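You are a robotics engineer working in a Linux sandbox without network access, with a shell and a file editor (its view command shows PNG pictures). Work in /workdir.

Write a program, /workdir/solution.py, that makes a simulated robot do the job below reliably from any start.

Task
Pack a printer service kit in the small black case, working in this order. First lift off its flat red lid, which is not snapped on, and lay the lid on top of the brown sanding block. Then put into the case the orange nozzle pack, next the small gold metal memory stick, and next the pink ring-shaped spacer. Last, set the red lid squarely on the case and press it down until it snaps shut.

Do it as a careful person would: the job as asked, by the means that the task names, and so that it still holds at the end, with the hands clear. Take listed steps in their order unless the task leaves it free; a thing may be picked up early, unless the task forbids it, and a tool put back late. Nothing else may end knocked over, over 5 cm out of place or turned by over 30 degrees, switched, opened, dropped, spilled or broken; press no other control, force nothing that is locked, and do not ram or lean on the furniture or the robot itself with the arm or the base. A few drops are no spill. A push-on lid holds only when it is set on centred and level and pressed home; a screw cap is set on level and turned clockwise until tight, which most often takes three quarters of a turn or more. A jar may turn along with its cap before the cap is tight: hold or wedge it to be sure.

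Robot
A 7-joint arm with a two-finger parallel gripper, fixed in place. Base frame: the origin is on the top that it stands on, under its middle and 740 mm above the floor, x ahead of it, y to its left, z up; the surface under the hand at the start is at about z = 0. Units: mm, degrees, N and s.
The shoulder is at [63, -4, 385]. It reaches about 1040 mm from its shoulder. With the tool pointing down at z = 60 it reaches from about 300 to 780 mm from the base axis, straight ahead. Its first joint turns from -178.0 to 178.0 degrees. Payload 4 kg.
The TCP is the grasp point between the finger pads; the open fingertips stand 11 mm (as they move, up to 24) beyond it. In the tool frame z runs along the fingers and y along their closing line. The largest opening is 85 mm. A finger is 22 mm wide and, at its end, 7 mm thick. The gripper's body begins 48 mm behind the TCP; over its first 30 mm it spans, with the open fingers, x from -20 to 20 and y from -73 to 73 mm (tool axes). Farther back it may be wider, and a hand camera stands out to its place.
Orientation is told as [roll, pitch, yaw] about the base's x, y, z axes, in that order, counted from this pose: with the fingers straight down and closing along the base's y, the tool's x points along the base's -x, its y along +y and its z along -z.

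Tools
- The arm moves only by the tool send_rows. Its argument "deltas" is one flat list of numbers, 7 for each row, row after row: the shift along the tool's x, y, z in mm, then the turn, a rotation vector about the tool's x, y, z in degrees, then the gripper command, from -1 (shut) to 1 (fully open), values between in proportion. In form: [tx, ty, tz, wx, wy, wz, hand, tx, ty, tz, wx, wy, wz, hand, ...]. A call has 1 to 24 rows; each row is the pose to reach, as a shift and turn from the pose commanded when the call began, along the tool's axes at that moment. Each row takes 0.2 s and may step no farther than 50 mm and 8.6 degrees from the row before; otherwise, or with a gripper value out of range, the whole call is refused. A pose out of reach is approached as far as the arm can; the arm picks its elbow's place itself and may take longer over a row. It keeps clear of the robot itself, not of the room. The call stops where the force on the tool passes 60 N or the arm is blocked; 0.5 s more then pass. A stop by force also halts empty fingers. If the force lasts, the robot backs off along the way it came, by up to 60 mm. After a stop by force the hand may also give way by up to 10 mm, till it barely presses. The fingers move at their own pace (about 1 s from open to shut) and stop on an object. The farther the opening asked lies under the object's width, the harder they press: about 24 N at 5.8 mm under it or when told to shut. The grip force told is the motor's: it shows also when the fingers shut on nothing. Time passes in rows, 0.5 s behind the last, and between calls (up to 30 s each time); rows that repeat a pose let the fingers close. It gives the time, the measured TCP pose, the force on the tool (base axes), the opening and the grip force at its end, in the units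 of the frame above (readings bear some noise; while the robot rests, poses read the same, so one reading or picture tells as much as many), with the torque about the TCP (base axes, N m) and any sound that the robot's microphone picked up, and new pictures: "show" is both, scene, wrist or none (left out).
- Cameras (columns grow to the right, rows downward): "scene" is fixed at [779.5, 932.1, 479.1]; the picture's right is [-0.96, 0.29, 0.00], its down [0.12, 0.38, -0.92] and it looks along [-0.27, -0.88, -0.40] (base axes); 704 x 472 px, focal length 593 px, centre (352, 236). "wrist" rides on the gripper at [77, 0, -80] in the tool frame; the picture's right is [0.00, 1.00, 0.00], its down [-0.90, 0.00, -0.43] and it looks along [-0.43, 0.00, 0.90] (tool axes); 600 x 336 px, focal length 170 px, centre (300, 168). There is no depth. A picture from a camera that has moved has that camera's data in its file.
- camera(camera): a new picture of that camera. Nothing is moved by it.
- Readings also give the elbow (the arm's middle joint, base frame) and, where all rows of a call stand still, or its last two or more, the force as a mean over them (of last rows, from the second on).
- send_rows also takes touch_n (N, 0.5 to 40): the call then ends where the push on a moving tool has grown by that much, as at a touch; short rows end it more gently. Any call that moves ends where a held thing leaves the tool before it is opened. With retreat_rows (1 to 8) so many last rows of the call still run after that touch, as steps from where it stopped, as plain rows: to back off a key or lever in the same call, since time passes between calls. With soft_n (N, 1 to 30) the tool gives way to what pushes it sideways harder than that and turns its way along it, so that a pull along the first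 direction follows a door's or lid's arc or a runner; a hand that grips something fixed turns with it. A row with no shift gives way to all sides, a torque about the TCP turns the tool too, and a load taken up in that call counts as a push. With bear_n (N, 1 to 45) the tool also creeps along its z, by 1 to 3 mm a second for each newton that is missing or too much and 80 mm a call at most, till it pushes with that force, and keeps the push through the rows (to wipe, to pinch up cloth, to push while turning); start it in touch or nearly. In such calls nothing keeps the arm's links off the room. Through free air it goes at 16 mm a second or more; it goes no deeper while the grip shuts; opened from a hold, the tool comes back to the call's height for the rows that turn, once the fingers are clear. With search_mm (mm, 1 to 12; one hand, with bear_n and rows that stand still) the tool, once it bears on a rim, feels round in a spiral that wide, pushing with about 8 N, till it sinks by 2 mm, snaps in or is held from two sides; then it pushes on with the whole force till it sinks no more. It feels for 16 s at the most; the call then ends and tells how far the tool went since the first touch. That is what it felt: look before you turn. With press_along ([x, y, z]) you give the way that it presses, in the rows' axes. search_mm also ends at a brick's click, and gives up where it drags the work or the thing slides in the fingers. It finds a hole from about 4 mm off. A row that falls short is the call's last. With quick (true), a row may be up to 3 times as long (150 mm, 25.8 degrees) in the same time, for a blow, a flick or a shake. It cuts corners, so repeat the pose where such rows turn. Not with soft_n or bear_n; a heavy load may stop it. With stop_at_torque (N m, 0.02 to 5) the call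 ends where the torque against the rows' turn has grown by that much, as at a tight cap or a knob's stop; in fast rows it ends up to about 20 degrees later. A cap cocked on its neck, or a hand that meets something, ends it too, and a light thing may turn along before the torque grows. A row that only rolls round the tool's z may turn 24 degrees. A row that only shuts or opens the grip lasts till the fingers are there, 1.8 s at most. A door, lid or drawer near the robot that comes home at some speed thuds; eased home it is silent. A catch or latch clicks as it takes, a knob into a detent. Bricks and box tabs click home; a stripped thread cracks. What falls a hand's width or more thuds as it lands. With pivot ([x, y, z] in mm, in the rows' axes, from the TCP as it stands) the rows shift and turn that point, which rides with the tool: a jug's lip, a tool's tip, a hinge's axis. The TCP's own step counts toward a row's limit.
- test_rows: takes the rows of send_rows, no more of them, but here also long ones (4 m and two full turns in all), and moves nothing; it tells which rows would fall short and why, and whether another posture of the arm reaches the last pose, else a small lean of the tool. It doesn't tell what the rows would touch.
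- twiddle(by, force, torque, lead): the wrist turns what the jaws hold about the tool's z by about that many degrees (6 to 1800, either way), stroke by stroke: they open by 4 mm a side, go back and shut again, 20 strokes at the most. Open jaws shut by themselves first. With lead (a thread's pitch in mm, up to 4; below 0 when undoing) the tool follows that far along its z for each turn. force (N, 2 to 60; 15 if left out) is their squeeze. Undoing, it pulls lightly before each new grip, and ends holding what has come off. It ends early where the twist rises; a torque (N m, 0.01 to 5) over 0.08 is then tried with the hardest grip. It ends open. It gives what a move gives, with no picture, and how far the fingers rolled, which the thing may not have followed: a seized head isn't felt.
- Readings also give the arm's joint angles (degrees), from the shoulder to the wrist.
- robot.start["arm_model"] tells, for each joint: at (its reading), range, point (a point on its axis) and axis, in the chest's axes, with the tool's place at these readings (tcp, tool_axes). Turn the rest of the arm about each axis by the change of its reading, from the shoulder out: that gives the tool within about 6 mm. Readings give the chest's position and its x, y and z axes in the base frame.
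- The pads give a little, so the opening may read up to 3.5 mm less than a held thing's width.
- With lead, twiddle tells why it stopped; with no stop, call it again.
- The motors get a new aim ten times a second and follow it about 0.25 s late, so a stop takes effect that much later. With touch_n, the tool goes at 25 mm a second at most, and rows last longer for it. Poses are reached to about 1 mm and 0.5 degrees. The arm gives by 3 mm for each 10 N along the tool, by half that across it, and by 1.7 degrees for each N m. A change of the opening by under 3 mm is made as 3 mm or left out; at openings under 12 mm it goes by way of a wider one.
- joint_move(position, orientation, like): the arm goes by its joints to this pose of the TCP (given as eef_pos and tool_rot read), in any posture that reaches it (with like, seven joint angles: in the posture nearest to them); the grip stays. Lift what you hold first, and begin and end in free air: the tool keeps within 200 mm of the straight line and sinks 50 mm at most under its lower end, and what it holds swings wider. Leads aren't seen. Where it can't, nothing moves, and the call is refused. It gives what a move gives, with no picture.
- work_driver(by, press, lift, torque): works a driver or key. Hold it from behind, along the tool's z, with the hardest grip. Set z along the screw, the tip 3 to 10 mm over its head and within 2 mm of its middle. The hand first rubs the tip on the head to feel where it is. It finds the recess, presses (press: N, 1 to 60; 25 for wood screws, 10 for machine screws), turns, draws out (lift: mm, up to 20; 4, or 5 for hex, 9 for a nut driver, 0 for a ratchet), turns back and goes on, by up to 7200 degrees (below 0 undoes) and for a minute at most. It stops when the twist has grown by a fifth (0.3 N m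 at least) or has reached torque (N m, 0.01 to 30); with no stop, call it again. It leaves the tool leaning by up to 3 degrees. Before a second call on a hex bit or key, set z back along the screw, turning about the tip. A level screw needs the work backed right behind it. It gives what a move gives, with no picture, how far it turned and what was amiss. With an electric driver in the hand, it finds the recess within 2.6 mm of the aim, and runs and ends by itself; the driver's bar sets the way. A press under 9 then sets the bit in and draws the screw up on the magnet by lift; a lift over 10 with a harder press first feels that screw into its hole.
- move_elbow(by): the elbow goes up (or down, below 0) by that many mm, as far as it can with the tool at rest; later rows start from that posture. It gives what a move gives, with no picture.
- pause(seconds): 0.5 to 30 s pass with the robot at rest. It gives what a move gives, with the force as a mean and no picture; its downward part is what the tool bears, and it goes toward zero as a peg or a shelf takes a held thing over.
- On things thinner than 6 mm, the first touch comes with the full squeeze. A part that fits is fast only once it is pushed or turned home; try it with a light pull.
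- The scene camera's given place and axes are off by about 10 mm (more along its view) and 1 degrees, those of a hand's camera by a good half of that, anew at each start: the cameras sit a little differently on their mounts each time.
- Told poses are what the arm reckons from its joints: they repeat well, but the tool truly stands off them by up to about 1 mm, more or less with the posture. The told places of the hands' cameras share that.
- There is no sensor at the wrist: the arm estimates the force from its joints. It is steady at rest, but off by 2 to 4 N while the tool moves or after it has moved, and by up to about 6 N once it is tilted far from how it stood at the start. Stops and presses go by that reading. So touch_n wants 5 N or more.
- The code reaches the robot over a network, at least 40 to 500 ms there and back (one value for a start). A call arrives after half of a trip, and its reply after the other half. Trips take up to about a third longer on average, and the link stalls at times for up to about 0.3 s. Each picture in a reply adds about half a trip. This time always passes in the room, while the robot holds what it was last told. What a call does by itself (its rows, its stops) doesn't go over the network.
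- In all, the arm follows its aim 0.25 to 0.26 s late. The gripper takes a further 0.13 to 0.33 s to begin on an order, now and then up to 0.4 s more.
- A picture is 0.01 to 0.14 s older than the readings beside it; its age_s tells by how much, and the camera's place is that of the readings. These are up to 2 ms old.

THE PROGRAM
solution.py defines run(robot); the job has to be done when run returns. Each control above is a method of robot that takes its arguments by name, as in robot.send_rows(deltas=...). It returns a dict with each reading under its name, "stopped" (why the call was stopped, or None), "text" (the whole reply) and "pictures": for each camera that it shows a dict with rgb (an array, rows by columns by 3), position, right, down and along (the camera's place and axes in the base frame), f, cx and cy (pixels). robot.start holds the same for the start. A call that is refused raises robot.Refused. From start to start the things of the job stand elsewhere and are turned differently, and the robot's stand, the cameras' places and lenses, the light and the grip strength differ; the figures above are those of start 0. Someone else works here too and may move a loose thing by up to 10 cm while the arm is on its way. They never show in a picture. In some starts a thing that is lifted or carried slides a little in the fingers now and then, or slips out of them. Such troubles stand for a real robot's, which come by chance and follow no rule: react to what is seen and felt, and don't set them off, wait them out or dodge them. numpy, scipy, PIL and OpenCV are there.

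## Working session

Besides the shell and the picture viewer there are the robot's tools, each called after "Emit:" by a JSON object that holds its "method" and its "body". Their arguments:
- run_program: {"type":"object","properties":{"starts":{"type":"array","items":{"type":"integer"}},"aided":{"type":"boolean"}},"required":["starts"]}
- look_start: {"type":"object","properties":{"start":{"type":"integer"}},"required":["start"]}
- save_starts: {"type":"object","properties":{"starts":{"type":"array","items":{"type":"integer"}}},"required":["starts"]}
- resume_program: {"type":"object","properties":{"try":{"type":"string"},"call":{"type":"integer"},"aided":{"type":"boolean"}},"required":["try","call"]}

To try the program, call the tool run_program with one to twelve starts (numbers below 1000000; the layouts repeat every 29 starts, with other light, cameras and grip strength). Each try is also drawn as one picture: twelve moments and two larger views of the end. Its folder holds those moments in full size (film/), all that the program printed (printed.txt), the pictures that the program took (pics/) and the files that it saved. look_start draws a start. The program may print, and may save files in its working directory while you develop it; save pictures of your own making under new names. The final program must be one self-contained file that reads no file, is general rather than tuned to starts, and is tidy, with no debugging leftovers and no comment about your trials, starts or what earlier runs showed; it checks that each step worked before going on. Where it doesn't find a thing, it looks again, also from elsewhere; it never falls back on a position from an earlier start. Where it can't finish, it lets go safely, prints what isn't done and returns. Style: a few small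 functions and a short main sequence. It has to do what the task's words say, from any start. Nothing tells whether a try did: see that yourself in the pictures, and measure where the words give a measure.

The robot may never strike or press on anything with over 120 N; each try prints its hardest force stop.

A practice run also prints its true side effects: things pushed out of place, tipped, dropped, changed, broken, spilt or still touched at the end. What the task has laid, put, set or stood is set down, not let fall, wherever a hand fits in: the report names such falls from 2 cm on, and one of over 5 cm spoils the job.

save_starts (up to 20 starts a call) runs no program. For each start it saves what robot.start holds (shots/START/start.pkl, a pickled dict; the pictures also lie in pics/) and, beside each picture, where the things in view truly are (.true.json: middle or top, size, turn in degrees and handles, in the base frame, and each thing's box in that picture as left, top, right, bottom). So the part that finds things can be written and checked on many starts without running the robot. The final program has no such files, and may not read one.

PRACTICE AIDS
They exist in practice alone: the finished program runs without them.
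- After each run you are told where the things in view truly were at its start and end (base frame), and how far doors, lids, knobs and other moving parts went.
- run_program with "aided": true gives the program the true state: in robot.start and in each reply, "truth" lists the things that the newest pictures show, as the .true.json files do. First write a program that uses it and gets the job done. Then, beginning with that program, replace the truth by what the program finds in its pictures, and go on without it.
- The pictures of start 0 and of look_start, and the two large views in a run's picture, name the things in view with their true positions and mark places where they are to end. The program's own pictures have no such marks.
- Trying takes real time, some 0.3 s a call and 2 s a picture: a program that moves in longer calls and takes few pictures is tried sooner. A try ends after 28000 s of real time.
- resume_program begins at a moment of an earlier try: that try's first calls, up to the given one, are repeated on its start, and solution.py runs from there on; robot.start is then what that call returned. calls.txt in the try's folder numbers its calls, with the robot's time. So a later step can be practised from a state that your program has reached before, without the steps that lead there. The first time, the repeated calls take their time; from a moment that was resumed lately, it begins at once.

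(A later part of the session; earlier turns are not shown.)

```bash
cd /workdir && mkdir -p dev && cat > dev/lst.py <<'E'
import json,pickle,glob
for s in range(40):
    try: d=pickle.load(open(f'shots/{s}/start.pkl','rb'))
    except Exception: continue
    T={}
    for c in('scene','wrist'):
        for t in json.load(open(f'shots/{s}/pics/000_{c}.true.json'))['things']:
            T.setdefault(t['name'],dict(t,seen=''))['seen']+=c[0]
    p=d['pictures']
    print(s,d['eef_pos'],d['tool_rot'],'scene',p['scene']['position'],p['scene']['f'],p['scene']['rgb'].shape,'wf',p['wrist']['f'],p['wrist']['rgb'].shape)
    for n in sorted(T):
        t=T[n]; print('    ',n,t['centre'],t.get('size'),t.get('yaw'),t.get('tilt'),t['seen'])
E
python3 dev/lst.py
```

```text
0 [423.6, 339.7, 314.0] [0.0, 0.1, -0.1] scene [779.5 932.1 479.1] 592.6 (472, 704, 3) wf 170.1 (336, 600, 3)
     fuse case [525.0, 40.0, 30.0] [110.0, 60.0, 60.0] 84.0 0 sw
     fuse case lid [525.0, 41.0, 67.0] [112.0, 62.0, 12.0] 84.0 0 sw
     metal memory stick [355.0, 53.0, 3.0] [50.0, 16.0, 6.0] -91.0 0 sw
     nozzle pack [810.0, 228.0, 9.0] [80.0, 40.0, 18.0] 35.0 0 sw
     pink printed spacer [647.0, 414.0, 10.0] [22.0, 22.0, 20.0] -1.0 0 sw
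     sanding block [407.0, 170.0, 15.0] [110.0, 62.0, 30.0] 138.0 0 sw
     sponge [250.0, 100.0, 16.0] None None None sw
1 [452.8, 82.7, 352.7] [0.0, -0.1, -0.1] scene [-321.5  469.5  501. ] 648.4 (472, 704, 3) wf 170.1 (336, 600, 3)
     blue printed gear [585.0, -100.0, 10.0] [48.0, 48.0, 20.0] 79.0 0 sw
     blue printed hook [651.0, -73.0, 8.0] [56.0, 40.0, 16.0] -106.0 0 sw
     cross screwdriver [480.0, -170.0, 15.0] [204.0, 34.0, 31.0] -178.0 0 sw
     fuse case [362.0, 228.0, 30.0] [110.0, 60.0, 60.0] -57.0 0 sw
     fuse case lid [363.0, 228.0, 67.0] [112.0, 62.0, 12.0] -57.0 0 sw
     green printed cube [710.0, -15.0, 13.0] [25.0, 25.0, 25.0] -143.0 0 sw
     grey printed bracket [490.0, -102.0, 18.0] [50.0, 32.0, 35.0] -32.0 0 sw
     metal memory stick [414.0, 406.0, 3.0] [50.0, 16.0, 6.0] -171.0 0 sw
     nozzle pack [708.0, 428.0, 9.0] [80.0, 40.0, 18.0] 170.0 0 sw
     pink printed cube [588.0, -38.0, 13.0] [25.0, 25.0, 25.0] 116.0 0 sw
     pink printed spacer [470.0, 124.0, 10.0] [22.0, 22.0, 20.0] 34.0 0 sw
     sanding block [381.0, 68.0, 15.0] [110.0, 62.0, 30.0] -62.0 0 sw
     sponge [250.0, 150.0, 16.0] None None None sw
     steel tweezers [434.0, -30.0, 4.0] [123.0, 7.0, 8.0] 166.0 0 sw
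     tweezer leaf [437.0, -36.0, 4.0] None None None sw
     wire brush [300.0, -118.0, 20.0] [266.0, 30.0, 40.0] -179.0 0 sw
2 [433.4, 238.3, 294.3] [0.0, 0.0, 0.0] scene [-365.1  383.8  321.9] 610.3 (472, 704, 3) wf 170.1 (336, 600, 3)
     fuse case [388.0, 207.0, 30.0] [110.0, 60.0, 60.0] 180.0 0 sw
     fuse case lid [388.0, 207.0, 67.0] [112.0, 62.0, 12.0] 180.0 0 sw
     grey printed bracket [490.0, -102.0, 18.0] [50.0, 32.0, 35.0] -32.0 0 sw
     metal memory stick [240.0, 448.0, 3.0] [50.0, 16.0, 6.0] -161.0 0 sw
     nozzle pack [394.0, 310.0, 9.0] [80.0, 40.0, 18.0] 177.0 0 sw
     pink printed cube [588.0, -38.0, 13.0] [25.0, 25.0, 25.0] 116.0 0 sw
     pink printed spacer [561.0, 393.0, 10.0] [22.0, 22.0, 20.0] 130.0 0 sw
     sanding block [526.0, 74.0, 15.0] [110.0, 62.0, 30.0] 29.0 0 sw
     spare build plate [750.0, 140.0, 3.0] [285.0, 150.0, 6.0] 180.0 0 sw
     sponge [250.0, 150.0, 16.0] None None None sw
     steel tweezers [434.0, -30.0, 4.0] [123.0, 7.0, 8.0] 166.0 0 sw
     stuck first layer [750.0, 140.0, 9.0] [80.0, 60.0, 5.0] 180.0 0 sw
     tweezer leaf [437.0, -36.0, 4.0] None None None sw
3 [437.7, 87.5, 381.2] [0.0, 0.0, -0.1] scene [ 809.5 -712.   404.5] 619.3 (472, 704, 3) wf 170.1 (336, 600, 3)
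     fuse case [443.0, -105.0, 30.0] [110.0, 60.0, 60.0] 98.0 0 sw
     fuse case lid [443.0, -104.0, 67.0] [112.0, 62.0, 12.0] 98.0 0 sw
     metal memory stick [598.0, 2.0, 3.0] [50.0, 16.0, 6.0] -44.0 0 sw
     nozzle pack [442.0, -274.0, 9.0] [80.0, 40.0, 18.0] -173.0 0 sw
     pink printed spacer [433.0, 71.0, 10.0] [22.0, 22.0, 20.0] -111.0 0 sw
     sanding block [203.0, -221.0, 15.0] [110.0, 62.0, 30.0] -116.0 0 sw
     sponge [283.0, -71.0, 16.0] None None None sw
4 [449.7, 99.7, 381.5] [0.1, -0.1, 0.1] scene [1018.   501.1  356. ] 648.4 (472, 704, 3) wf 170.1 (336, 600, 3)
     fuse case [417.0, -104.0, 30.0] [110.0, 60.0, 60.0] -132.0 0 sw
     fuse case lid [417.0, -105.0, 67.0] [112.0, 62.0, 12.0] -132.0 0 sw
     metal memory stick [275.0, 95.0, 3.0] [50.0, 16.0, 6.0] 110.0 0 sw
     nozzle pack [721.0, -103.0, 9.0] [80.0, 40.0, 18.0] 86.0 0 sw
     pink printed spacer [595.0, -50.0, 10.0] [22.0, 22.0, 20.0] 112.0 0 sw
     sanding block [503.0, -193.0, 15.0] [110.0, 62.0, 30.0] 156.0 0 sw
     sponge [283.0, -71.0, 16.0] None None None sw
5 [487.1, 32.1, 321.4] [0.0, 0.0, -0.1] scene [-52.2 840.4 439.1] 648.4 (472, 704, 3) wf 170.1 (336, 600, 3)
     blue printed gear [585.0, -50.0, 10.0] [48.0, 48.0, 20.0] 79.0 0 sw
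     blue printed hook [651.0, -23.0, 8.0] [56.0, 40.0, 16.0] -106.0 0 sw
     cross screwdriver [480.0, -120.0, 15.0] [204.0, 34.0, 31.0] -178.0 0 sw
     fuse case [381.0, 246.0, 30.0] [110.0, 60.0, 60.0] 0.0 0 sw
     fuse case lid [381.0, 246.0, 67.0] [112.0, 62.0, 12.0] 0.0 0 sw
     green printed cube [710.0, 35.0, 13.0] [25.0, 25.0, 25.0] -143.0 0 sw
     grey printed bracket [490.0, -52.0, 18.0] [50.0, 32.0, 35.0] -32.0 0 sw
     hex key [670.0, -115.0, 3.0] [95.0, 36.0, 5.0] -175.0 0 sw
     metal memory stick [420.0, 307.0, 3.0] [50.0, 16.0, 6.0] -21.0 0 sw
     nozzle pack [810.0, 345.0, 9.0] [80.0, 40.0, 18.0] 21.0 0 sw
     pink printed cube [588.0, 12.0, 13.0] [25.0, 25.0, 25.0] 116.0 0 sw
     pink printed spacer [480.0, 518.0, 10.0] [22.0, 22.0, 20.0] -161.0 0 sw
     sanding block [458.0, 137.0, 15.0] [110.0, 62.0, 30.0] 79.0 0 sw
     steel tweezers [434.0, 20.0, 4.0] [123.0, 7.0, 8.0] 166.0 0 sw
     tweezer leaf [437.0, 14.0, 4.0] None None None sw
     wire brush [300.0, -68.0, 20.0] [266.0, 30.0, 40.0] -179.0 0 sw
6 [553.3, -15.2, 336.0] [0.0, -0.2, 0.0] scene [ 60.6 886.2 445.3] 564.9 (472, 704, 3) wf 170.1 (336, 600, 3)
     blue printed gear [585.0, -50.0, 10.0] [48.0, 48.0, 20.0] 79.0 0 sw
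     blue printed hook [651.0, -23.0, 8.0] [56.0, 40.0, 16.0] -106.0 0 sw
     cross screwdriver [480.0, -120.0, 15.0] [204.0, 34.0, 31.0] -178.0 0 sw
     fuse case [450.0, 362.0, 30.0] [110.0, 60.0, 60.0] 180.0 0 sw
     fuse case lid [449.0, 362.0, 67.0] [112.0, 62.0, 12.0] 180.0 0 sw
     green printed cube [710.0, 35.0, 13.0] [25.0, 25.0, 25.0] -143.0 0 sw
     grey printed bracket [490.0, -52.0, 18.0] [50.0, 32.0, 35.0] -32.0 0 sw
     hex key [670.0, -115.0, 3.0] [95.0, 36.0, 5.0] -175.0 0 sw
     metal memory stick [378.0, 521.0, 3.0] [50.0, 16.0, 6.0] -160.0 0 sw
     nozzle pack [687.0, 361.0, 9.0] [80.0, 40.0, 18.0] -141.0 0 sw
     pink printed cube [588.0, 12.0, 13.0] [25.0, 25.0, 25.0] 116.0 0 sw
     pink printed spacer [595.0, 529.0, 10.0] [22.0, 22.0, 20.0] 165.0 0 sw
     sanding block [462.0, 145.0, 15.0] [110.0, 62.0, 30.0] 48.0 0 sw
     steel tweezers [434.0, 20.0, 4.0] [123.0, 7.0, 8.0] 166.0 0 sw
     tweezer leaf [437.0, 14.0, 4.0] None None None sw
     white printed spacer [698.0, -66.0, 10.0] [22.0, 22.0, 20.0] 42.0 0 sw
7 [426.3, 306.8, 380.8] [0.1, 0.0, 0.0] scene [-25.1 843.9 495.1] 563.7 (472, 704, 3) wf 170.1 (336, 600, 3)
     fuse case [534.0, 204.0, 30.0] [110.0, 60.0, 60.0] 149.0 0 sw
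     fuse case lid [533.0, 204.0, 67.0] [112.0, 62.0, 12.0] 149.0 0 sw
     metal memory stick [204.0, 392.0, 3.0] [50.0, 16.0, 6.0] -143.0 0 sw
     nozzle pack [848.0, 286.0, 9.0] [80.0, 40.0, 18.0] 102.0 0 sw
     pink printed spacer [603.0, 428.0, 10.0] [22.0, 22.0, 20.0] -37.0 0 sw
     sanding block [363.0, 115.0, 15.0] [110.0, 62.0, 30.0] -50.0 0 sw
     sponge [250.0, 150.0, 16.0] None None None sw
8 [66.3, -455.3, 357.8] [-0.1, 0.0, 0.1] scene [1008.7 -589.3  514.1] 573.1 (472, 704, 3) wf 170.1 (336, 600, 3)
     blue printed gear [-50.0, -585.0, 10.0] [48.0, 48.0, 20.0] -11.0 0 sw
     blue printed hook [-23.0, -651.0, 8.0] [56.0, 40.0, 16.0] 164.0 0 sw
     cross screwdriver [-120.0, -480.0, 15.0] [204.0, 34.0, 31.0] 92.0 0 sw
     fuse case [248.0, -525.0, 30.0] [110.0, 60.0, 60.0] -171.0 0 sw
     fuse case lid [247.0, -525.0, 67.0] [112.0, 62.0, 12.0] -171.0 0 sw
     green printed cube [35.0, -710.0, 13.0] [25.0, 25.0, 25.0] 127.0 0 sw
     grey printed bracket [-52.0, -490.0, 18.0] [50.0, 32.0, 35.0] -122.0 0 sw
     metal memory stick [504.0, -494.0, 3.0] [50.0, 16.0, 6.0] -143.0 0 sw
     nozzle pack [391.0, -628.0, 9.0] [80.0, 40.0, 18.0] -49.0 0 sw
     pink printed cube [12.0, -588.0, 13.0] [25.0, 25.0, 25.0] 26.0 0 sw
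     pink printed spacer [348.0, -307.0, 10.0] [22.0, 22.0, 20.0] 31.0 0 sw
     sanding block [65.0, -272.0, 15.0] [110.0, 62.0, 30.0] -63.0 0 sw
     sponge [200.0, -250.0, 16.0] None None None sw
     steel tweezers [20.0, -434.0, 4.0] [123.0, 7.0, 8.0] 76.0 0 sw
     tweezer leaf [14.0, -437.0, 4.0] None None None sw
     wire brush [-68.0, -300.0, 20.0] [266.0, 30.0, 40.0] 91.0 0 sw
9 [465.6, -127.5, 333.2] [0.0, -0.1, 0.1] scene [-188.2  565.9  532.1] 648.4 (472, 704, 3) wf 170.1 (336, 600, 3)
     blue printed gear [585.0, -100.0, 10.0] [48.0, 48.0, 20.0] 79.0 0 sw
     blue printed hook [651.0, -73.0, 8.0] [56.0, 40.0, 16.0] -106.0 0 sw
     cross screwdriver [480.0, -170.0, 15.0] [204.0, 34.0, 31.0] -178.0 0 sw
     fuse case [575.0, 198.0, 30.0] [110.0, 60.0, 60.0] 90.0 0 sw
     fuse case lid [575.0, 199.0, 67.0] [112.0, 62.0, 12.0] 90.0 0 sw
     grey printed bracket [490.0, -102.0, 18.0] [50.0, 32.0, 35.0] -32.0 0 sw
     masking tape [390.0, -380.0, 433.0] [112.0, 112.0, 25.0] 180.0 0 sw
     metal memory stick [368.0, 260.0, 3.0] [50.0, 16.0, 6.0] -103.0 0 sw
     nozzle pack [721.0, 356.0, 9.0] [80.0, 40.0, 18.0] 139.0 0 sw
     parts bin [465.0, -335.0, 63.0] [150.0, 235.0, 125.0] 180.0 0 sw
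     pink printed cube [588.0, -38.0, 13.0] [25.0, 25.0, 25.0] 116.0 0 sw
     pink printed spacer [569.0, 284.0, 10.0] [22.0, 22.0, 20.0] 169.0 0 sw
     sanding block [424.0, 96.0, 15.0] [110.0, 62.0, 30.0] 44.0 0 sw
     steel tweezers [434.0, -30.0, 4.0] [123.0, 7.0, 8.0] 166.0 0 sw
     tweezer leaf [437.0, -36.0, 4.0] None None None sw
     wire brush [300.0, -118.0, 20.0] [266.0, 30.0, 40.0] -179.0 0 sw
10 [477.8, -16.7, 327.1] [0.0, -0.1, 0.0] scene [1129.7  286.2  375.4] 637.6 (472, 704, 3) wf 170.1 (336, 600, 3)
     blue printed gear [585.0, -100.0, 10.0] [48.0, 48.0, 20.0] 79.0 0 sw
     blue printed hook [651.0, -73.0, 8.0] [56.0, 40.0, 16.0] -106.0 0 sw
     cross screwdriver [480.0, -170.0, 15.0] [204.0, 34.0, 31.0] -178.0 0 sw
     fuse case [425.0, 226.0, 30.0] [110.0, 60.0, 60.0] -134.0 0 sw
     fuse case lid [424.0, 225.0, 67.0] [112.0, 62.0, 12.0] -134.0 0 sw
     green printed cube [710.0, -15.0, 13.0] [25.0, 25.0, 25.0] -143.0 0 sw
     grey printed bracket [490.0, -102.0, 18.0] [50.0, 32.0, 35.0] -32.0 0 sw
     hex key [670.0, -165.0, 3.0] [95.0, 36.0, 5.0] -175.0 0 sw
     metal memory stick [341.0, 425.0, 3.0] [50.0, 16.0, 6.0] 150.0 0 sw
     nozzle pack [505.0, 411.0, 9.0] [80.0, 40.0, 18.0] 3.0 0 sw
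     pink printed cube [588.0, -38.0, 13.0] [25.0, 25.0, 25.0] 116.0 0 sw
     pink printed spacer [406.0, 320.0, 10.0] [22.0, 22.0, 20.0] -36.0 0 sw
     sanding block [519.0, 73.0, 15.0] [110.0, 62.0, 30.0] -79.0 0 sw
     steel tweezers [434.0, -30.0, 4.0] [123.0, 7.0, 8.0] 166.0 0 sw
     tweezer leaf [437.0, -36.0, 4.0] None None None sw
     wire brush [300.0, -118.0, 20.0] [266.0, 30.0, 40.0] -179.0 0 sw
11 [292.1, 354.6, 342.3] [0.0, 0.0, 0.0] scene [-186.1  678.1  374.3] 648.4 (472, 704, 3) wf 170.1 (336, 600, 3)
     fuse case [407.0, 157.0, 30.0] [110.0, 60.0, 60.0] -122.0 0 sw
     fuse case lid [407.0, 157.0, 67.0] [112.0, 62.0, 12.0] -122.0 0 sw
     metal memory stick [342.0, 295.0, 3.0] [50.0, 16.0, 6.0] 138.0 0 sw
     nozzle pack [650.0, 354.0, 9.0] [80.0, 40.0, 18.0] -92.0 0 sw
     pink printed spacer [567.0, 298.0, 10.0] [22.0, 22.0, 20.0] 72.0 0 sw
     sanding block [533.0, 16.0, 15.0] [110.0, 62.0, 30.0] -175.0 0 sw
     sponge [250.0, 100.0, 16.0] None None None sw
12 [534.3, -99.8, 318.9] [0.0, 0.0, 0.0] scene [865.5 896.6 490.9] 536.3 (472, 704, 3) wf 170.1 (336, 600, 3)
     blue printed gear [585.0, -150.0, 10.0] [48.0, 48.0, 20.0] 79.0 0 sw
     blue printed hook [651.0, -123.0, 8.0] [56.0, 40.0, 16.0] -106.0 0 sw
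     cross screwdriver [480.0, -220.0, 15.0] [204.0, 34.0, 31.0] -178.0 0 sw
     fuse case [449.0, 253.0, 30.0] [110.0, 60.0, 60.0] -180.0 0 sw
     fuse case lid [449.0, 253.0, 67.0] [112.0, 62.0, 12.0] 180.0 0 sw
     green printed cube [710.0, -65.0, 13.0] [25.0, 25.0, 25.0] -143.0 0 sw
     grey printed bracket [490.0, -152.0, 18.0] [50.0, 32.0, 35.0] -32.0 0 sw
     hex key [670.0, -215.0, 3.0] [95.0, 36.0, 5.0] -175.0 0 sw
     metal memory stick [145.0, 336.0, 3.0] [50.0, 16.0, 6.0] -83.0 0 sw
     nozzle pack [749.0, 399.0, 9.0] [80.0, 40.0, 18.0] -2.0 0 sw
     pink printed cube [588.0, -88.0, 13.0] [25.0, 25.0, 25.0] 116.0 0 sw
     pink printed spacer [347.0, 300.0, 10.0] [22.0, 22.0, 20.0] 32.0 0 sw
     sanding block [295.0, -31.0, 15.0] [110.0, 62.0, 30.0] -91.0 0 sw
     steel tweezers [434.0, -80.0, 4.0] [123.0, 7.0, 8.0] 166.0 0 sw
     tweezer leaf [437.0, -86.0, 4.0] None None None sw
     white printed spacer [698.0, -166.0, 10.0] [22.0, 22.0, 20.0] 42.0 0 sw
13 [538.8, -70.6, 359.7] [0.0, 0.0, 0.0] scene [-194.3  712.7  408.6] 648.4 (472, 704, 3) wf 170.1 (336, 600, 3)
     blue printed gear [585.0, -100.0, 10.0] [48.0, 48.0, 20.0] 79.0 0 sw
     blue printed hook [651.0, -73.0, 8.0] [56.0, 40.0, 16.0] -106.0 0 sw
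     cross screwdriver [480.0, -170.0, 15.0] [204.0, 34.0, 31.0] -178.0 0 sw
     fuse case [397.0, 232.0, 30.0] [110.0, 60.0, 60.0] -61.0 0 sw
     fuse case lid [397.0, 232.0, 67.0] [112.0, 62.0, 12.0] -61.0 0 sw
     grey printed bracket [490.0, -102.0, 18.0] [50.0, 32.0, 35.0] -32.0 0 sw
     insulating tape [280.0, -320.0, 430.0] [62.0, 62.0, 19.0] 180.0 0 sw
     masking tape [390.0, -380.0, 433.0] [112.0, 112.0, 25.0] 180.0 0 sw
     metal memory stick [252.0, 234.0, 3.0] [50.0, 16.0, 6.0] -23.0 0 sw
     nozzle pack [731.0, 426.0, 9.0] [80.0, 40.0, 18.0] 152.0 0 sw
     orange filament spool [610.0, -380.0, 453.0] [200.0, 200.0, 66.0] -140.0 0 sw
     pink printed cube [588.0, -38.0, 13.0] [25.0, 25.0, 25.0] 116.0 0 sw
     pink printed spacer [573.0, 331.0, 10.0] [22.0, 22.0, 20.0] -131.0 0 sw
     sanding block [432.0, 93.0, 15.0] [110.0, 62.0, 30.0] -139.0 0 sw
     steel tweezers [434.0, -30.0, 4.0] [123.0, 7.0, 8.0] 166.0 0 sw
     tweezer leaf [437.0, -36.0, 4.0] None None None sw
14 [460.8, 289.8, 327.7] [0.0, -0.1, -0.2] scene [1123.2   59.6  366. ] 648.4 (472, 704, 3) wf 170.1 (336, 600, 3)
     fuse case [379.0, 184.0, 30.0] [110.0, 60.0, 60.0] 159.0 0 sw
     fuse case lid [378.0, 184.0, 67.0] [112.0, 62.0, 12.0] 159.0 0 sw
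     metal memory stick [132.0, 309.0, 3.0] [50.0, 16.0, 6.0] 81.0 0 sw
     nozzle pack [566.0, 395.0, 9.0] [80.0, 40.0, 18.0] 103.0 0 sw
     pink printed cube [588.0, 12.0, 13.0] [25.0, 25.0, 25.0] 116.0 0 sw
     pink printed spacer [424.0, 399.0, 10.0] [22.0, 22.0, 20.0] -171.0 0 sw
     sanding block [547.0, 140.0, 15.0] [110.0, 62.0, 30.0] -89.0 0 sw
     spare build plate [750.0, 190.0, 3.0] [285.0, 150.0, 6.0] 180.0 0 sw
     sponge [250.0, 200.0, 16.0] None None None sw
     steel tweezers [434.0, 20.0, 4.0] [123.0, 7.0, 8.0] 166.0 0 sw
     stuck first layer [750.0, 190.0, 9.0] [80.0, 60.0, 5.0] 180.0 0 sw
     tweezer leaf [437.0, 14.0, 4.0] None None None sw
15 [207.5, 382.5, 314.7] [0.0, -0.1, -0.1] scene [357.1 943.2 371.1] 592.7 (472, 704, 3) wf 170.1 (336, 600, 3)
     fuse case [450.0, 281.0, 30.0] [110.0, 60.0, 60.0] 180.0 0 sw
< truncated lines 206-303 >
....0 0 sw
     sanding block [385.0, 268.0, 15.0] [110.0, 62.0, 30.0] -2.0 0 sw
     sponge [200.0, 200.0, 16.0] None None None sw
25 [320.8, -438.8, 307.8] [0.0, 0.0, 0.0] scene [  398.9 -1095.6   431.9] 612.8 (472, 704, 3) wf 170.1 (336, 600, 3)
     fuse case [124.0, -451.0, 30.0] [110.0, 60.0, 60.0] 66.0 0 sw
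     fuse case lid [124.0, -451.0, 67.0] [112.0, 62.0, 12.0] 66.0 0 sw
     metal memory stick [307.0, -342.0, 3.0] [50.0, 16.0, 6.0] -41.0 0 sw
     nozzle pack [271.0, -537.0, 9.0] [80.0, 40.0, 18.0] 40.0 0 sw
     pink printed spacer [455.0, -542.0, 10.0] [22.0, 22.0, 20.0] -103.0 0 sw
     sanding block [4.0, -253.0, 15.0] [110.0, 62.0, 30.0] -158.0 0 sw
     spare build plate [140.0, -700.0, 3.0] [285.0, 150.0, 6.0] 90.0 0 sw
     sponge [150.0, -200.0, 16.0] None None None sw
     stuck first layer [140.0, -700.0, 9.0] [80.0, 60.0, 5.0] 90.0 0 sw
26 [485.9, 83.6, 363.8] [0.0, -0.1, 0.0] scene [ 679.6 1042.6  390.3] 601.5 (472, 704, 3) wf 170.1 (336, 600, 3)
     blue printed gear [585.0, -100.0, 10.0] [48.0, 48.0, 20.0] 79.0 0 sw
     blue printed hook [651.0, -73.0, 8.0] [56.0, 40.0, 16.0] -106.0 0 sw
     cross screwdriver [480.0, -170.0, 15.0] [204.0, 34.0, 31.0] -178.0 0 sw
     fuse case [552.0, 217.0, 30.0] [110.0, 60.0, 60.0] -88.0 0 sw
     fuse case lid [552.0, 217.0, 67.0] [112.0, 62.0, 12.0] -88.0 0 sw
     green printed cube [710.0, -15.0, 13.0] [25.0, 25.0, 25.0] -143.0 0 sw
     grey printed bracket [490.0, -102.0, 18.0] [50.0, 32.0, 35.0] -32.0 0 sw
     metal memory stick [193.0, 469.0, 3.0] [50.0, 16.0, 6.0] 119.0 0 sw
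     nozzle pack [722.0, 429.0, 9.0] [80.0, 40.0, 18.0] 46.0 0 sw
     pink printed cube [588.0, -38.0, 13.0] [25.0, 25.0, 25.0] 116.0 0 sw
     pink printed spacer [364.0, 220.0, 10.0] [22.0, 22.0, 20.0] -166.0 0 sw
     sanding block [437.0, 77.0, 15.0] [110.0, 62.0, 30.0] -127.0 0 sw
     sponge [250.0, 150.0, 16.0] None None None sw
     steel tweezers [434.0, -30.0, 4.0] [123.0, 7.0, 8.0] 166.0 0 sw
     stuck first layer [750.0, 140.0, 9.0] [80.0, 60.0, 5.0] 180.0 0 sw
     tweezer leaf [437.0, -36.0, 4.0] None None None sw
27 [536.9, 85.1, 339.4] [0.0, -0.1, 0.0] scene [ 77.  945.9 442.7] 612.9 (472, 704, 3) wf 170.1 (336, 600, 3)
     blue printed gear [585.0, -50.0, 10.0] [48.0, 48.0, 20.0] 79.0 0 sw
     blue printed hook [651.0, -23.0, 8.0] [56.0, 40.0, 16.0] -106.0 0 sw
     cross screwdriver [480.0, -120.0, 15.0] [204.0, 34.0, 31.0] -178.0 0 sw
     fuse case [490.0, 208.0, 30.0] [110.0, 60.0, 60.0] 163.0 0 sw
     fuse case lid [489.0, 208.0, 67.0] [112.0, 62.0, 12.0] 163.0 0 sw
     green printed cube [710.0, 35.0, 13.0] [25.0, 25.0, 25.0] -143.0 0 sw
     grey printed bracket [490.0, -52.0, 18.0] [50.0, 32.0, 35.0] -32.0 0 sw
     metal memory stick [430.0, 473.0, 3.0] [50.0, 16.0, 6.0] -37.0 0 sw
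     nozzle pack [543.0, 384.0, 9.0] [80.0, 40.0, 18.0] 101.0 0 sw
     pink printed cube [588.0, 12.0, 13.0] [25.0, 25.0, 25.0] 116.0 0 sw
     pink printed spacer [301.0, 453.0, 10.0] [22.0, 22.0, 20.0] 1.0 0 sw
     ruler [750.0, 85.0, 2.0] [312.0, 34.0, 3.0] 180.0 0 sw
     sanding block [346.0, 141.0, 15.0] [110.0, 62.0, 30.0] 84.0 0 sw
     steel tweezers [434.0, 20.0, 4.0] [123.0, 7.0, 8.0] 166.0 0 sw
     tweezer leaf [437.0, 14.0, 4.0] None None None sw
     white printed spacer [698.0, -66.0, 10.0] [22.0, 22.0, 20.0] 42.0 0 sw
28 [429.4, 164.4, 362.8] [0.0, -0.1, 0.1] scene [-266.3  740.5  371.4] 612.9 (472, 704, 3) wf 170.1 (336, 600, 3)
     fuse case [406.0, 219.0, 30.0] [110.0, 60.0, 60.0] 138.0 0 sw
     fuse case lid [405.0, 219.0, 67.0] [112.0, 62.0, 12.0] 138.0 0 sw
     grey printed bracket [490.0, -102.0, 18.0] [50.0, 32.0, 35.0] -32.0 0 sw
     metal memory stick [210.0, 430.0, 3.0] [50.0, 16.0, 6.0] 26.0 0 sw
     nozzle pack [772.0, 401.0, 9.0] [80.0, 40.0, 18.0] -8.0 0 sw
     pink printed cube [588.0, -38.0, 13.0] [25.0, 25.0, 25.0] 116.0 0 sw
     pink printed spacer [276.0, 380.0, 10.0] [22.0, 22.0, 20.0] -160.0 0 sw
     sanding block [526.0, 69.0, 15.0] [110.0, 62.0, 30.0] 24.0 0 sw
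     sponge [250.0, 150.0, 16.0] None None None sw
     steel tweezers [434.0, -30.0, 4.0] [123.0, 7.0, 8.0] 166.0 0 sw
     tweezer leaf [437.0, -36.0, 4.0] None None None sw
29 [456.8, 54.5, 368.5] [0.1, -0.1, 0.0] scene [1213.8 -135.2  476.9] 599.1 (472, 704, 3) wf 170.1 (336, 600, 3)
     blue printed gear [585.0, -150.0, 10.0] [48.0, 48.0, 20.0] 79.0 0 sw
     blue printed hook [651.0, -123.0, 8.0] [56.0, 40.0, 16.0] -106.0 0 sw
     fuse case [525.0, 40.0, 30.0] [110.0, 60.0, 60.0] 84.0 0 sw
     fuse case lid [525.0, 41.0, 67.0] [112.0, 62.0, 12.0] 84.0 0 sw
     grey printed bracket [490.0, -152.0, 18.0] [50.0, 32.0, 35.0] -32.0 0 sw
     metal memory stick [355.0, 53.0, 3.0] [50.0, 16.0, 6.0] -91.0 0 sw
     nozzle pack [810.0, 228.0, 9.0] [80.0, 40.0, 18.0] 35.0 0 sw
     pink printed cube [588.0, -88.0, 13.0] [25.0, 25.0, 25.0] 116.0 0 sw
     pink printed spacer [647.0, 414.0, 10.0] [22.0, 22.0, 20.0] -1.0 0 sw
     sanding block [407.0, 170.0, 15.0] [110.0, 62.0, 30.0] 138.0 0 sw
     sponge [250.0, 100.0, 16.0] None None None sw
     steel tweezers [434.0, -80.0, 4.0] [123.0, 7.0, 8.0] 166.0 0 sw
     tweezer leaf [437.0, -86.0, 4.0] None None None sw
30 [412.7, 354.0, 334.4] [0.1, -0.1, -0.1] scene [1252.5  490.9  350.6] 583.0 (472, 704, 3) wf 170.1 (336, 600, 3)
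     fuse case [362.0, 228.0, 30.0] [110.0, 60.0, 60.0] -57.0 0 sw
     fuse case lid [363.0, 228.0, 67.0] [112.0, 62.0, 12.0] -57.0 0 sw
     metal memory stick [414.0, 406.0, 3.0] [50.0, 16.0, 6.0] -171.0 0 sw
     nozzle pack [708.0, 428.0, 9.0] [80.0, 40.0, 18.0] 170.0 0 sw
     pink printed spacer [470.0, 124.0, 10.0] [22.0, 22.0, 20.0] 34.0 0 sw
     sanding block [381.0, 68.0, 15.0] [110.0, 62.0, 30.0] -62.0 0 sw
     sponge [250.0, 150.0, 16.0] None None None sw
31 [479.3, -7.1, 314.3] [0.0, -0.1, 0.0] scene [195.8 919.1 438.6] 534.7 (472, 704, 3) wf 170.1 (336, 600, 3)
     blue printed gear [585.0, -100.0, 10.0] [48.0, 48.0, 20.0] 79.0 0 sw
     blue printed hook [651.0, -73.0, 8.0] [56.0, 40.0, 16.0] -106.0 0 sw
     cross screwdriver [480.0, -170.0, 15.0] [204.0, 34.0, 31.0] -178.0 0 sw
     fuse case [388.0, 207.0, 30.0] [110.0, 60.0, 60.0] 180.0 0 sw
     fuse case lid [388.0, 207.0, 67.0] [112.0, 62.0, 12.0] 180.0 0 sw
     green printed cube [710.0, -15.0, 13.0] [25.0, 25.0, 25.0] -143.0 0 sw
     grey printed bracket [490.0, -102.0, 18.0] [50.0, 32.0, 35.0] -32.0 0 sw
     insulating tape [280.0, -320.0, 430.0] [62.0, 62.0, 19.0] 180.0 0 sw
     metal memory stick [240.0, 448.0, 3.0] [50.0, 16.0, 6.0] -161.0 0 sw
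     nozzle pack [394.0, 310.0, 9.0] [80.0, 40.0, 18.0] 177.0 0 sw
     pink printed cube [588.0, -38.0, 13.0] [25.0, 25.0, 25.0] 116.0 0 sw
     pink printed spacer [561.0, 393.0, 10.0] [22.0, 22.0, 20.0] 130.0 0 sw
     sanding block [526.0, 74.0, 15.0] [110.0, 62.0, 30.0] 29.0 0 sw
     steel tweezers [434.0, -30.0, 4.0] [123.0, 7.0, 8.0] 166.0 0 sw
     tweezer leaf [437.0, -36.0, 4.0] None None None sw
     wire brush [300.0, -118.0, 20.0] [266.0, 30.0, 40.0] -179.0 0 sw
32 [430.8, -329.7, 352.2] [0.0, 0.0, 0.0] scene [1317.5  348.9  557.6] 648.4 (472, 704, 3) wf 170.1 (336, 600, 3)
     blue printed gear [343.0, -484.0, 10.0] [48.0, 48.0, 20.0] 34.0 0 sw
     blue printed hook [408.0, -512.0, 8.0] [56.0, 40.0, 16.0] -151.0 0 sw
     fuse case [443.0, -105.0, 30.0] [110.0, 60.0, 60.0] 98.0 0 sw
     fuse case lid [443.0, -104.0, 67.0] [112.0, 62.0, 12.0] 98.0 0 sw
     green printed cube [491.0, -513.0, 13.0] [25.0, 25.0, 25.0] 172.0 0 sw
     grey printed bracket [274.0, -419.0, 18.0] [50.0, 32.0, 35.0] -77.0 0 sw
     metal memory stick [598.0, 2.0, 3.0] [50.0, 16.0, 6.0] -44.0 0 sw
     nozzle pack [442.0, -274.0, 9.0] [80.0, 40.0, 18.0] -173.0 0 sw
     pink printed cube [389.0, -443.0, 13.0] [25.0, 25.0, 25.0] 71.0 0 sw
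     pink printed spacer [433.0, 71.0, 10.0] [22.0, 22.0, 20.0] -111.0 0 sw
     ruler [555.0, -506.0, 2.0] [312.0, 34.0, 3.0] 135.0 0 sw
     sanding block [203.0, -221.0, 15.0] [110.0, 62.0, 30.0] -116.0 0 sw
     spare build plate [629.0, -431.0, 3.0] [285.0, 150.0, 6.0] 135.0 0 sw
     steel tweezers [285.0, -328.0, 4.0] [123.0, 7.0, 8.0] 121.0 0 sw
     stuck first layer [629.0, -431.0, 9.0] [80.0, 60.0, 5.0] 135.0 0 sw
     tweezer leaf [284.0, -334.0, 4.0] None None None sw
33 [443.2, 109.2, 314.1] [0.0, 0.0, 0.0] scene [ 13.5 567.  474.5] 587.0 (472, 704, 3) wf 170.1 (336, 600, 3)
     fuse case [417.0, -104.0, 30.0] [110.0, 60.0, 60.0] -132.0 0 sw
     fuse case lid [417.0, -105.0, 67.0] [112.0, 62.0, 12.0] -132.0 0 sw
     metal memory stick [275.0, 95.0, 3.0] [50.0, 16.0, 6.0] 110.0 0 sw
     nozzle pack [721.0, -103.0, 9.0] [80.0, 40.0, 18.0] 86.0 0 sw
     pink printed spacer [595.0, -50.0, 10.0] [22.0, 22.0, 20.0] 112.0 0 sw
     sanding block [503.0, -193.0, 15.0] [110.0, 62.0, 30.0] 156.0 0 sw
     sponge [283.0, -71.0, 16.0] None None None sw
34 [495.6, 223.5, 356.6] [0.0, 0.0, -0.1] scene [-86.5 813.6 417.1] 648.4 (472, 704, 3) wf 170.1 (336, 600, 3)
     fuse case [381.0, 246.0, 30.0] [110.0, 60.0, 60.0] 0.0 0 sw
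     fuse case lid [381.0, 246.0, 67.0] [112.0, 62.0, 12.0] 0.0 0 sw
     green printed cube [710.0, 35.0, 13.0] [25.0, 25.0, 25.0] -143.0 0 sw
     grey printed bracket [490.0, -52.0, 18.0] [50.0, 32.0, 35.0] -32.0 0 sw
     metal memory stick [420.0, 306.0, 3.0] [50.0, 16.0, 6.0] -21.0 0 sw
     nozzle pack [810.0, 345.0, 9.0] [80.0, 40.0, 18.0] 21.0 0 sw
     pink printed cube [588.0, 12.0, 13.0] [25.0, 25.0, 25.0] 116.0 0 sw
     pink printed spacer [480.0, 518.0, 10.0] [22.0, 22.0, 20.0] -161.0 0 sw
     sanding block [458.0, 137.0, 15.0] [110.0, 62.0, 30.0] 79.0 0 sw
     spare build plate [750.0, 190.0, 3.0] [285.0, 150.0, 6.0] 180.0 0 sw
     sponge [250.0, 200.0, 16.0] None None None sw
     steel tweezers [434.0, 20.0, 4.0] [123.0, 7.0, 8.0] 166.0 0 sw
     stuck first layer [750.0, 190.0, 9.0] [80.0, 60.0, 5.0] 180.0 0 sw
     tweezer leaf [437.0, 14.0, 4.0] None None None sw
35 [541.2, 53.6, 342.6] [0.0, -0.1, -0.1] scene [-147.   650.6  492.3] 597.8 (472, 704, 3) wf 170.1 (336, 600, 3)
     blue printed gear [585.0, -50.0, 10.0] [48.0, 48.0, 20.0] 79.0 0 sw
     blue printed hook [651.0, -23.0, 8.0] [56.0, 40.0, 16.0] -106.0 0 sw
     cross screwdriver [480.0, -120.0, 15.0] [204.0, 34.0, 31.0] -178.0 0 sw
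     fuse case [450.0, 362.0, 30.0] [110.0, 60.0, 60.0] 180.0 0 sw
     fuse case lid [449.0, 362.0, 67.0] [112.0, 62.0, 12.0] 180.0 0 sw
     green printed cube [710.0, 35.0, 13.0] [25.0, 25.0, 25.0] -143.0 0 sw
     grey printed bracket [490.0, -52.0, 18.0] [50.0, 32.0, 35.0] -32.0 0 sw
     hex key [670.0, -115.0, 3.0] [95.0, 36.0, 5.0] -175.0 0 sw
     metal memory stick [378.0, 521.0, 3.0] [50.0, 16.0, 6.0] -160.0 0 sw
     nozzle pack [687.0, 361.0, 9.0] [80.0, 40.0, 18.0] -141.0 0 sw
     pink printed cube [588.0, 12.0, 13.0] [25.0, 25.0, 25.0] 116.0 0 sw
     pink printed spacer [595.0, 529.0, 10.0] [22.0, 22.0, 20.0] 165.0 0 sw
     sanding block [462.0, 145.0, 15.0] [110.0, 62.0, 30.0] 48.0 0 sw
     steel tweezers [434.0, 20.0, 4.0] [123.0, 7.0, 8.0] 166.0 0 sw
     tweezer leaf [437.0, 14.0, 4.0] None None None sw
     white printed spacer [698.0, -66.0, 10.0] [22.0, 22.0, 20.0] 42.0 0 sw
36 [525.5, -137.8, 282.5] [0.0, 0.0, 0.1] scene [1315.5 -110.9  439.2] 637.8 (472, 704, 3) wf 170.1 (336, 600, 3)
     blue printed gear [585.0, -100.0, 10.0] [48.0, 48.0, 20.0] 79.0 0 sw
     blue printed hook [651.0, -73.0, 8.0] [56.0, 40.0, 16.0] -106.0 0 sw
     cross screwdriver [480.0, -170.0, 15.0] [204.0, 34.0, 31.0] -178.0 0 sw
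     fuse case [534.0, 204.0, 30.0] [110.0, 60.0, 60.0] 149.0 0 sw
     fuse case lid [533.0, 204.0, 67.0] [112.0, 62.0, 12.0] 149.0 0 sw
     grey printed bracket [490.0, -102.0, 18.0] [50.0, 32.0, 35.0] -32.0 0 sw
     hex key [670.0, -165.0, 3.0] [95.0, 36.0, 5.0] -175.0 0 sw
     metal memory stick [204.0, 392.0, 3.0] [50.0, 16.0, 6.0] -143.0 0 sw
     nozzle pack [848.0, 286.0, 9.0] [80.0, 40.0, 18.0] 102.0 0 sw
     parts bin [465.0, -335.0, 63.0] [150.0, 235.0, 125.0] 180.0 0 sw
     pink printed cube [588.0, -38.0, 13.0] [25.0, 25.0, 25.0] 116.0 0 sw
     pink printed spacer [603.0, 428.0, 10.0] [22.0, 22.0, 20.0] -37.0 0 sw
     sanding block [363.0, 115.0, 15.0] [110.0, 62.0, 30.0] -50.0 0 sw
     steel tweezers [434.0, -30.0, 4.0] [123.0, 7.0, 8.0] 166.0 0 sw
     tweezer leaf [437.0, -36.0, 4.0] None None None sw
     white printed spacer [698.0, -116.0, 10.0] [22.0, 22.0, 20.0] 42.0 0 sw
37 [472.1, -350.8, 335.9] [0.0, 0.0, 0.0] scene [1036.7 -359.1  522.8] 597.1 (472, 704, 3) wf 170.1 (336, 600, 3)
     fuse case [248.0, -525.0, 30.0] [110.0, 60.0, 60.0] -171.0 0 sw
     fuse case lid [247.0, -525.0, 67.0] [112.0, 62.0, 12.0] -171.0 0 sw
     metal memory stick [504.0, -494.0, 3.0] [50.0, 16.0, 6.0] -143.0 0 sw
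     nozzle pack [391.0, -628.0, 9.0] [80.0, 40.0, 18.0] -49.0 0 sw
     pink printed spacer [348.0, -307.0, 10.0] [22.0, 22.0, 20.0] 31.0 0 sw
     sanding block [65.0, -272.0, 15.0] [110.0, 62.0, 30.0] -63.0 0 sw
     sponge [200.0, -250.0, 16.0] None None None sw
38 [546.8, -152.1, 283.9] [0.0, 0.0, 0.0] scene [262.4 916.3 478.6] 648.4 (472, 704, 3) wf 170.1 (336, 600, 3)
     blue printed gear [585.0, -100.0, 10.0] [48.0, 48.0, 20.0] 79.0 0 sw
     blue printed hook [651.0, -73.0, 8.0] [56.0, 40.0, 16.0] -106.0 0 sw
     cross screwdriver [480.0, -170.0, 15.0] [204.0, 34.0, 31.0] -178.0 0 sw
     fuse case [575.0, 198.0, 30.0] [110.0, 60.0, 60.0] 90.0 0 sw
     fuse case lid [575.0, 199.0, 67.0] [112.0, 62.0, 12.0] 90.0 0 sw
     grey printed bracket [490.0, -102.0, 18.0] [50.0, 32.0, 35.0] -32.0 0 sw
     hex key [670.0, -165.0, 3.0] [95.0, 36.0, 5.0] -175.0 0 sw
     masking tape [390.0, -380.0, 433.0] [112.0, 112.0, 25.0] 180.0 0 sw
     metal memory stick [368.0, 260.0, 3.0] [50.0, 16.0, 6.0] -103.0 0 sw
     nozzle pack [721.0, 356.0, 9.0] [80.0, 40.0, 18.0] 139.0 0 sw
     orange filament spool [610.0, -380.0, 453.0] [200.0, 200.0, 66.0] -140.0 0 sw
     parts bin [465.0, -335.0, 63.0] [150.0, 235.0, 125.0] 180.0 0 sw
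     pink printed cube [588.0, -38.0, 13.0] [25.0, 25.0, 25.0] 116.0 0 sw
     pink printed spacer [569.0, 284.0, 10.0] [22.0, 22.0, 20.0] 169.0 0 sw
     sanding block [424.0, 96.0, 15.0] [110.0, 62.0, 30.0] 44.0 0 sw
     white printed spacer [698.0, -116.0, 10.0] [22.0, 22.0, 20.0] 42.0 0 sw
39 [461.6, 287.3, 353.7] [0.1, 0.0, -0.1] scene [-67.2 798.3 402.2] 603.3 (472, 704, 3) wf 170.1 (336, 600, 3)
     fuse case [425.0, 225.0, 30.0] [110.0, 60.0, 60.0] -134.0 0 sw
     fuse case lid [424.0, 225.0, 67.0] [112.0, 62.0, 12.0] -134.0 0 sw
     metal memory stick [341.0, 424.0, 3.0] [50.0, 16.0, 6.0] 150.0 0 sw
     nozzle pack [505.0, 411.0, 9.0] [80.0, 40.0, 18.0] 3.0 0 sw
     pink printed spacer [406.0, 320.0, 10.0] [22.0, 22.0, 20.0] -36.0 0 sw
     sanding block [519.0, 73.0, 15.0] [110.0, 62.0, 30.0] -79.0 0 sw
     sponge [250.0, 150.0, 16.0] None None None sw
```

```bash
cd /workdir && cat > dev/mont.py <<'E'
import sys,pickle,numpy as np,cv2
def mont(ims,cols):
    h=max(i.shape[0] for i in ims);w=max(i.shape[1] for i in ims)
    rows=(len(ims)+cols-1)//cols
    o=np.zeros((rows*h,cols*w,3),np.uint8)
    for k,i in enumerate(ims):
        o[k//cols*h:k//cols*h+i.shape[0],k%cols*w:k%cols*w+i.shape[1]]=i
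    return o
if __name__=='__main__':
    cam=sys.argv[1]; ims=[]
    for s in sys.argv[3:]:
        d=pickle.load(open(f'shots/{s}/start.pkl','rb'))
        i=d['pictures'][cam]['rgb'][...,::-1].copy(); cv2.putText(i,s,(5,20),0,.7,(0,255,255),2); ims.append(i)
    cv2.imwrite(sys.argv[2],mont(ims,2 if cam=='scene' else 3))
E
python3 dev/mont.py scene dev/m1.png 1 2 3 4 5 8; python3 dev/mont.py wrist dev/m2.png 0 1 2 3 4 5 6 7 8 9 10 11
python3 - <<'E'
import json,pickle,numpy as np
for s in range(29):
    T={}
    for c in('scene','wrist'):
        for t in json.load(open(f'shots/{s}/pics/000_{c}.true.json'))['things']:
            T.setdefault(t['name'],dict(t,seen=''))['seen']+=c[0]
    print(s,' | '.join(f"{n[:5]} {int(T[n]['centre'][0])},{int(T[n]['centre'][1])} r{int(np.hypot(*T[n]['centre'][:2]))} y{int(T[n]['yaw'])}" for n in ['fuse case','sanding block','nozzle pack','metal memory stick','pink printed spacer']))
E
```

```text
0 fuse  525,40 r526 y84 | sandi 407,170 r441 y138 | nozzl 810,228 r841 y35 | metal 355,53 r358 y-91 | pink  647,414 r768 y-1
1 fuse  362,228 r427 y-57 | sandi 381,68 r387 y-62 | nozzl 708,428 r827 y170 | metal 414,406 r579 y-171 | pink  470,124 r486 y34
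2 fuse  388,207 r439 y180 | sandi 526,74 r531 y29 | nozzl 394,310 r501 y177 | metal 240,448 r508 y-161 | pink  561,393 r684 y130
3 fuse  443,-105 r455 y98 | sandi 203,-221 r300 y-116 | nozzl 442,-274 r520 y-173 | metal 598,2 r598 y-44 | pink  433,71 r438 y-111
4 fuse  417,-104 r429 y-132 | sandi 503,-193 r538 y156 | nozzl 721,-103 r728 y86 | metal 275,95 r290 y110 | pink  595,-50 r597 y112
5 fuse  381,246 r453 y0 | sandi 458,137 r478 y79 | nozzl 810,345 r880 y21 | metal 420,307 r520 y-21 | pink  480,518 r706 y-161
6 fuse  450,362 r577 y180 | sandi 462,145 r484 y48 | nozzl 687,361 r776 y-141 | metal 378,521 r643 y-160 | pink  595,529 r796 y165
7 fuse  534,204 r571 y149 | sandi 363,115 r380 y-50 | nozzl 848,286 r894 y102 | metal 204,392 r441 y-143 | pink  603,428 r739 y-37
8 fuse  248,-525 r580 y-171 | sandi 65,-272 r279 y-63 | nozzl 391,-628 r739 y-49 | metal 504,-494 r705 y-143 | pink  348,-307 r464 y31
9 fuse  575,198 r608 y90 | sandi 424,96 r434 y44 | nozzl 721,356 r804 y139 | metal 368,260 r450 y-103 | pink  569,284 r635 y169
10 fuse  425,226 r481 y-134 | sandi 519,73 r524 y-79 | nozzl 505,411 r651 y3 | metal 341,425 r544 y150 | pink  406,320 r516 y-36
11 fuse  407,157 r436 y-122 | sandi 533,16 r533 y-175 | nozzl 650,354 r740 y-92 | metal 342,295 r451 y138 | pink  567,298 r640 y72
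12 fuse  449,253 r515 y-180 | sandi 295,-31 r296 y-91 | nozzl 749,399 r848 y-2 | metal 145,336 r365 y-83 | pink  347,300 r458 y32
13 fuse  397,232 r459 y-61 | sandi 432,93 r441 y-139 | nozzl 731,426 r846 y152 | metal 252,234 r343 y-23 | pink  573,331 r661 y-131
14 fuse  379,184 r421 y159 | sandi 547,140 r564 y-89 | nozzl 566,395 r690 y103 | metal 132,309 r336 y81 | pink  424,399 r582 y-171
15 fuse  450,281 r530 y180 | sandi 528,112 r539 y-10 | nozzl 447,370 r580 y-131 | metal 345,182 r390 y-56 | pink  237,388 r454 y-34
16 fuse  450,348 r568 y180 | sandi 376,160 r408 y121 | nozzl 576,305 r651 y78 | metal 237,403 r467 y-49 | pink  499,521 r721 y46
17 fuse  378,235 r445 y43 | sandi 415,87 r424 y95 | nozzl 517,104 r527 y-169 | metal 140,326 r354 y-94 | pink  152,425 r451 y105
18 fuse  500,235 r552 y65 | sandi 381,142 r406 y100 | nozzl 645,449 r785 y-170 | metal 482,363 r603 y58 | pink  236,243 r338 y23
19 fuse  376,202 r426 y90 | sandi 516,289 r591 y-50 | nozzl 875,335 r936 y-173 | metal 378,454 r590 y28 | pink  437,389 r585 y-158
20 fuse  465,214 r511 y9 | sandi 472,125 r488 y0 | nozzl 443,355 r567 y-144 | metal 253,450 r516 y138 | pink  332,305 r450 y-180
21 fuse  450,361 r576 y180 | sandi 466,179 r499 y112 | nozzl 746,490 r892 y-111 | metal 333,313 r457 y-159 | pink  310,382 r491 y93
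22 fuse  430,-313 r531 y155 | sandi 166,-221 r276 y116 | nozzl 654,-118 r664 y50 | metal 226,208 r307 y-7 | pink  514,-265 r578 y-5
23 fuse  450,294 r537 y180 | sandi 382,120 r400 y90 | nozzl 823,342 r891 y-135 | metal 405,368 r547 y-23 | pink  240,365 r436 y43
24 fuse  400,344 r527 y180 | sandi 385,268 r469 y-2 | nozzl 562,307 r640 y155 | metal 148,347 r377 y-62 | pink  598,466 r758 y-146
25 fuse  124,-451 r467 y66 | sandi 4,-253 r253 y-158 | nozzl 271,-537 r601 y40 | metal 307,-342 r459 y-41 | pink  455,-542 r707 y-103
26 fuse  552,217 r593 y-88 | sandi 437,77 r443 y-127 | nozzl 722,429 r839 y46 | metal 193,469 r507 y119 | pink  364,220 r425 y-166
27 fuse  490,208 r532 y163 | sandi 346,141 r373 y84 | nozzl 543,384 r665 y101 | metal 430,473 r639 y-37 | pink  301,453 r543 y1
28 fuse  406,219 r461 y138 | sandi 526,69 r530 y24 | nozzl 772,401 r869 y-8 | metal 210,430 r478 y26 | pink  276,380 r469 y-160
```

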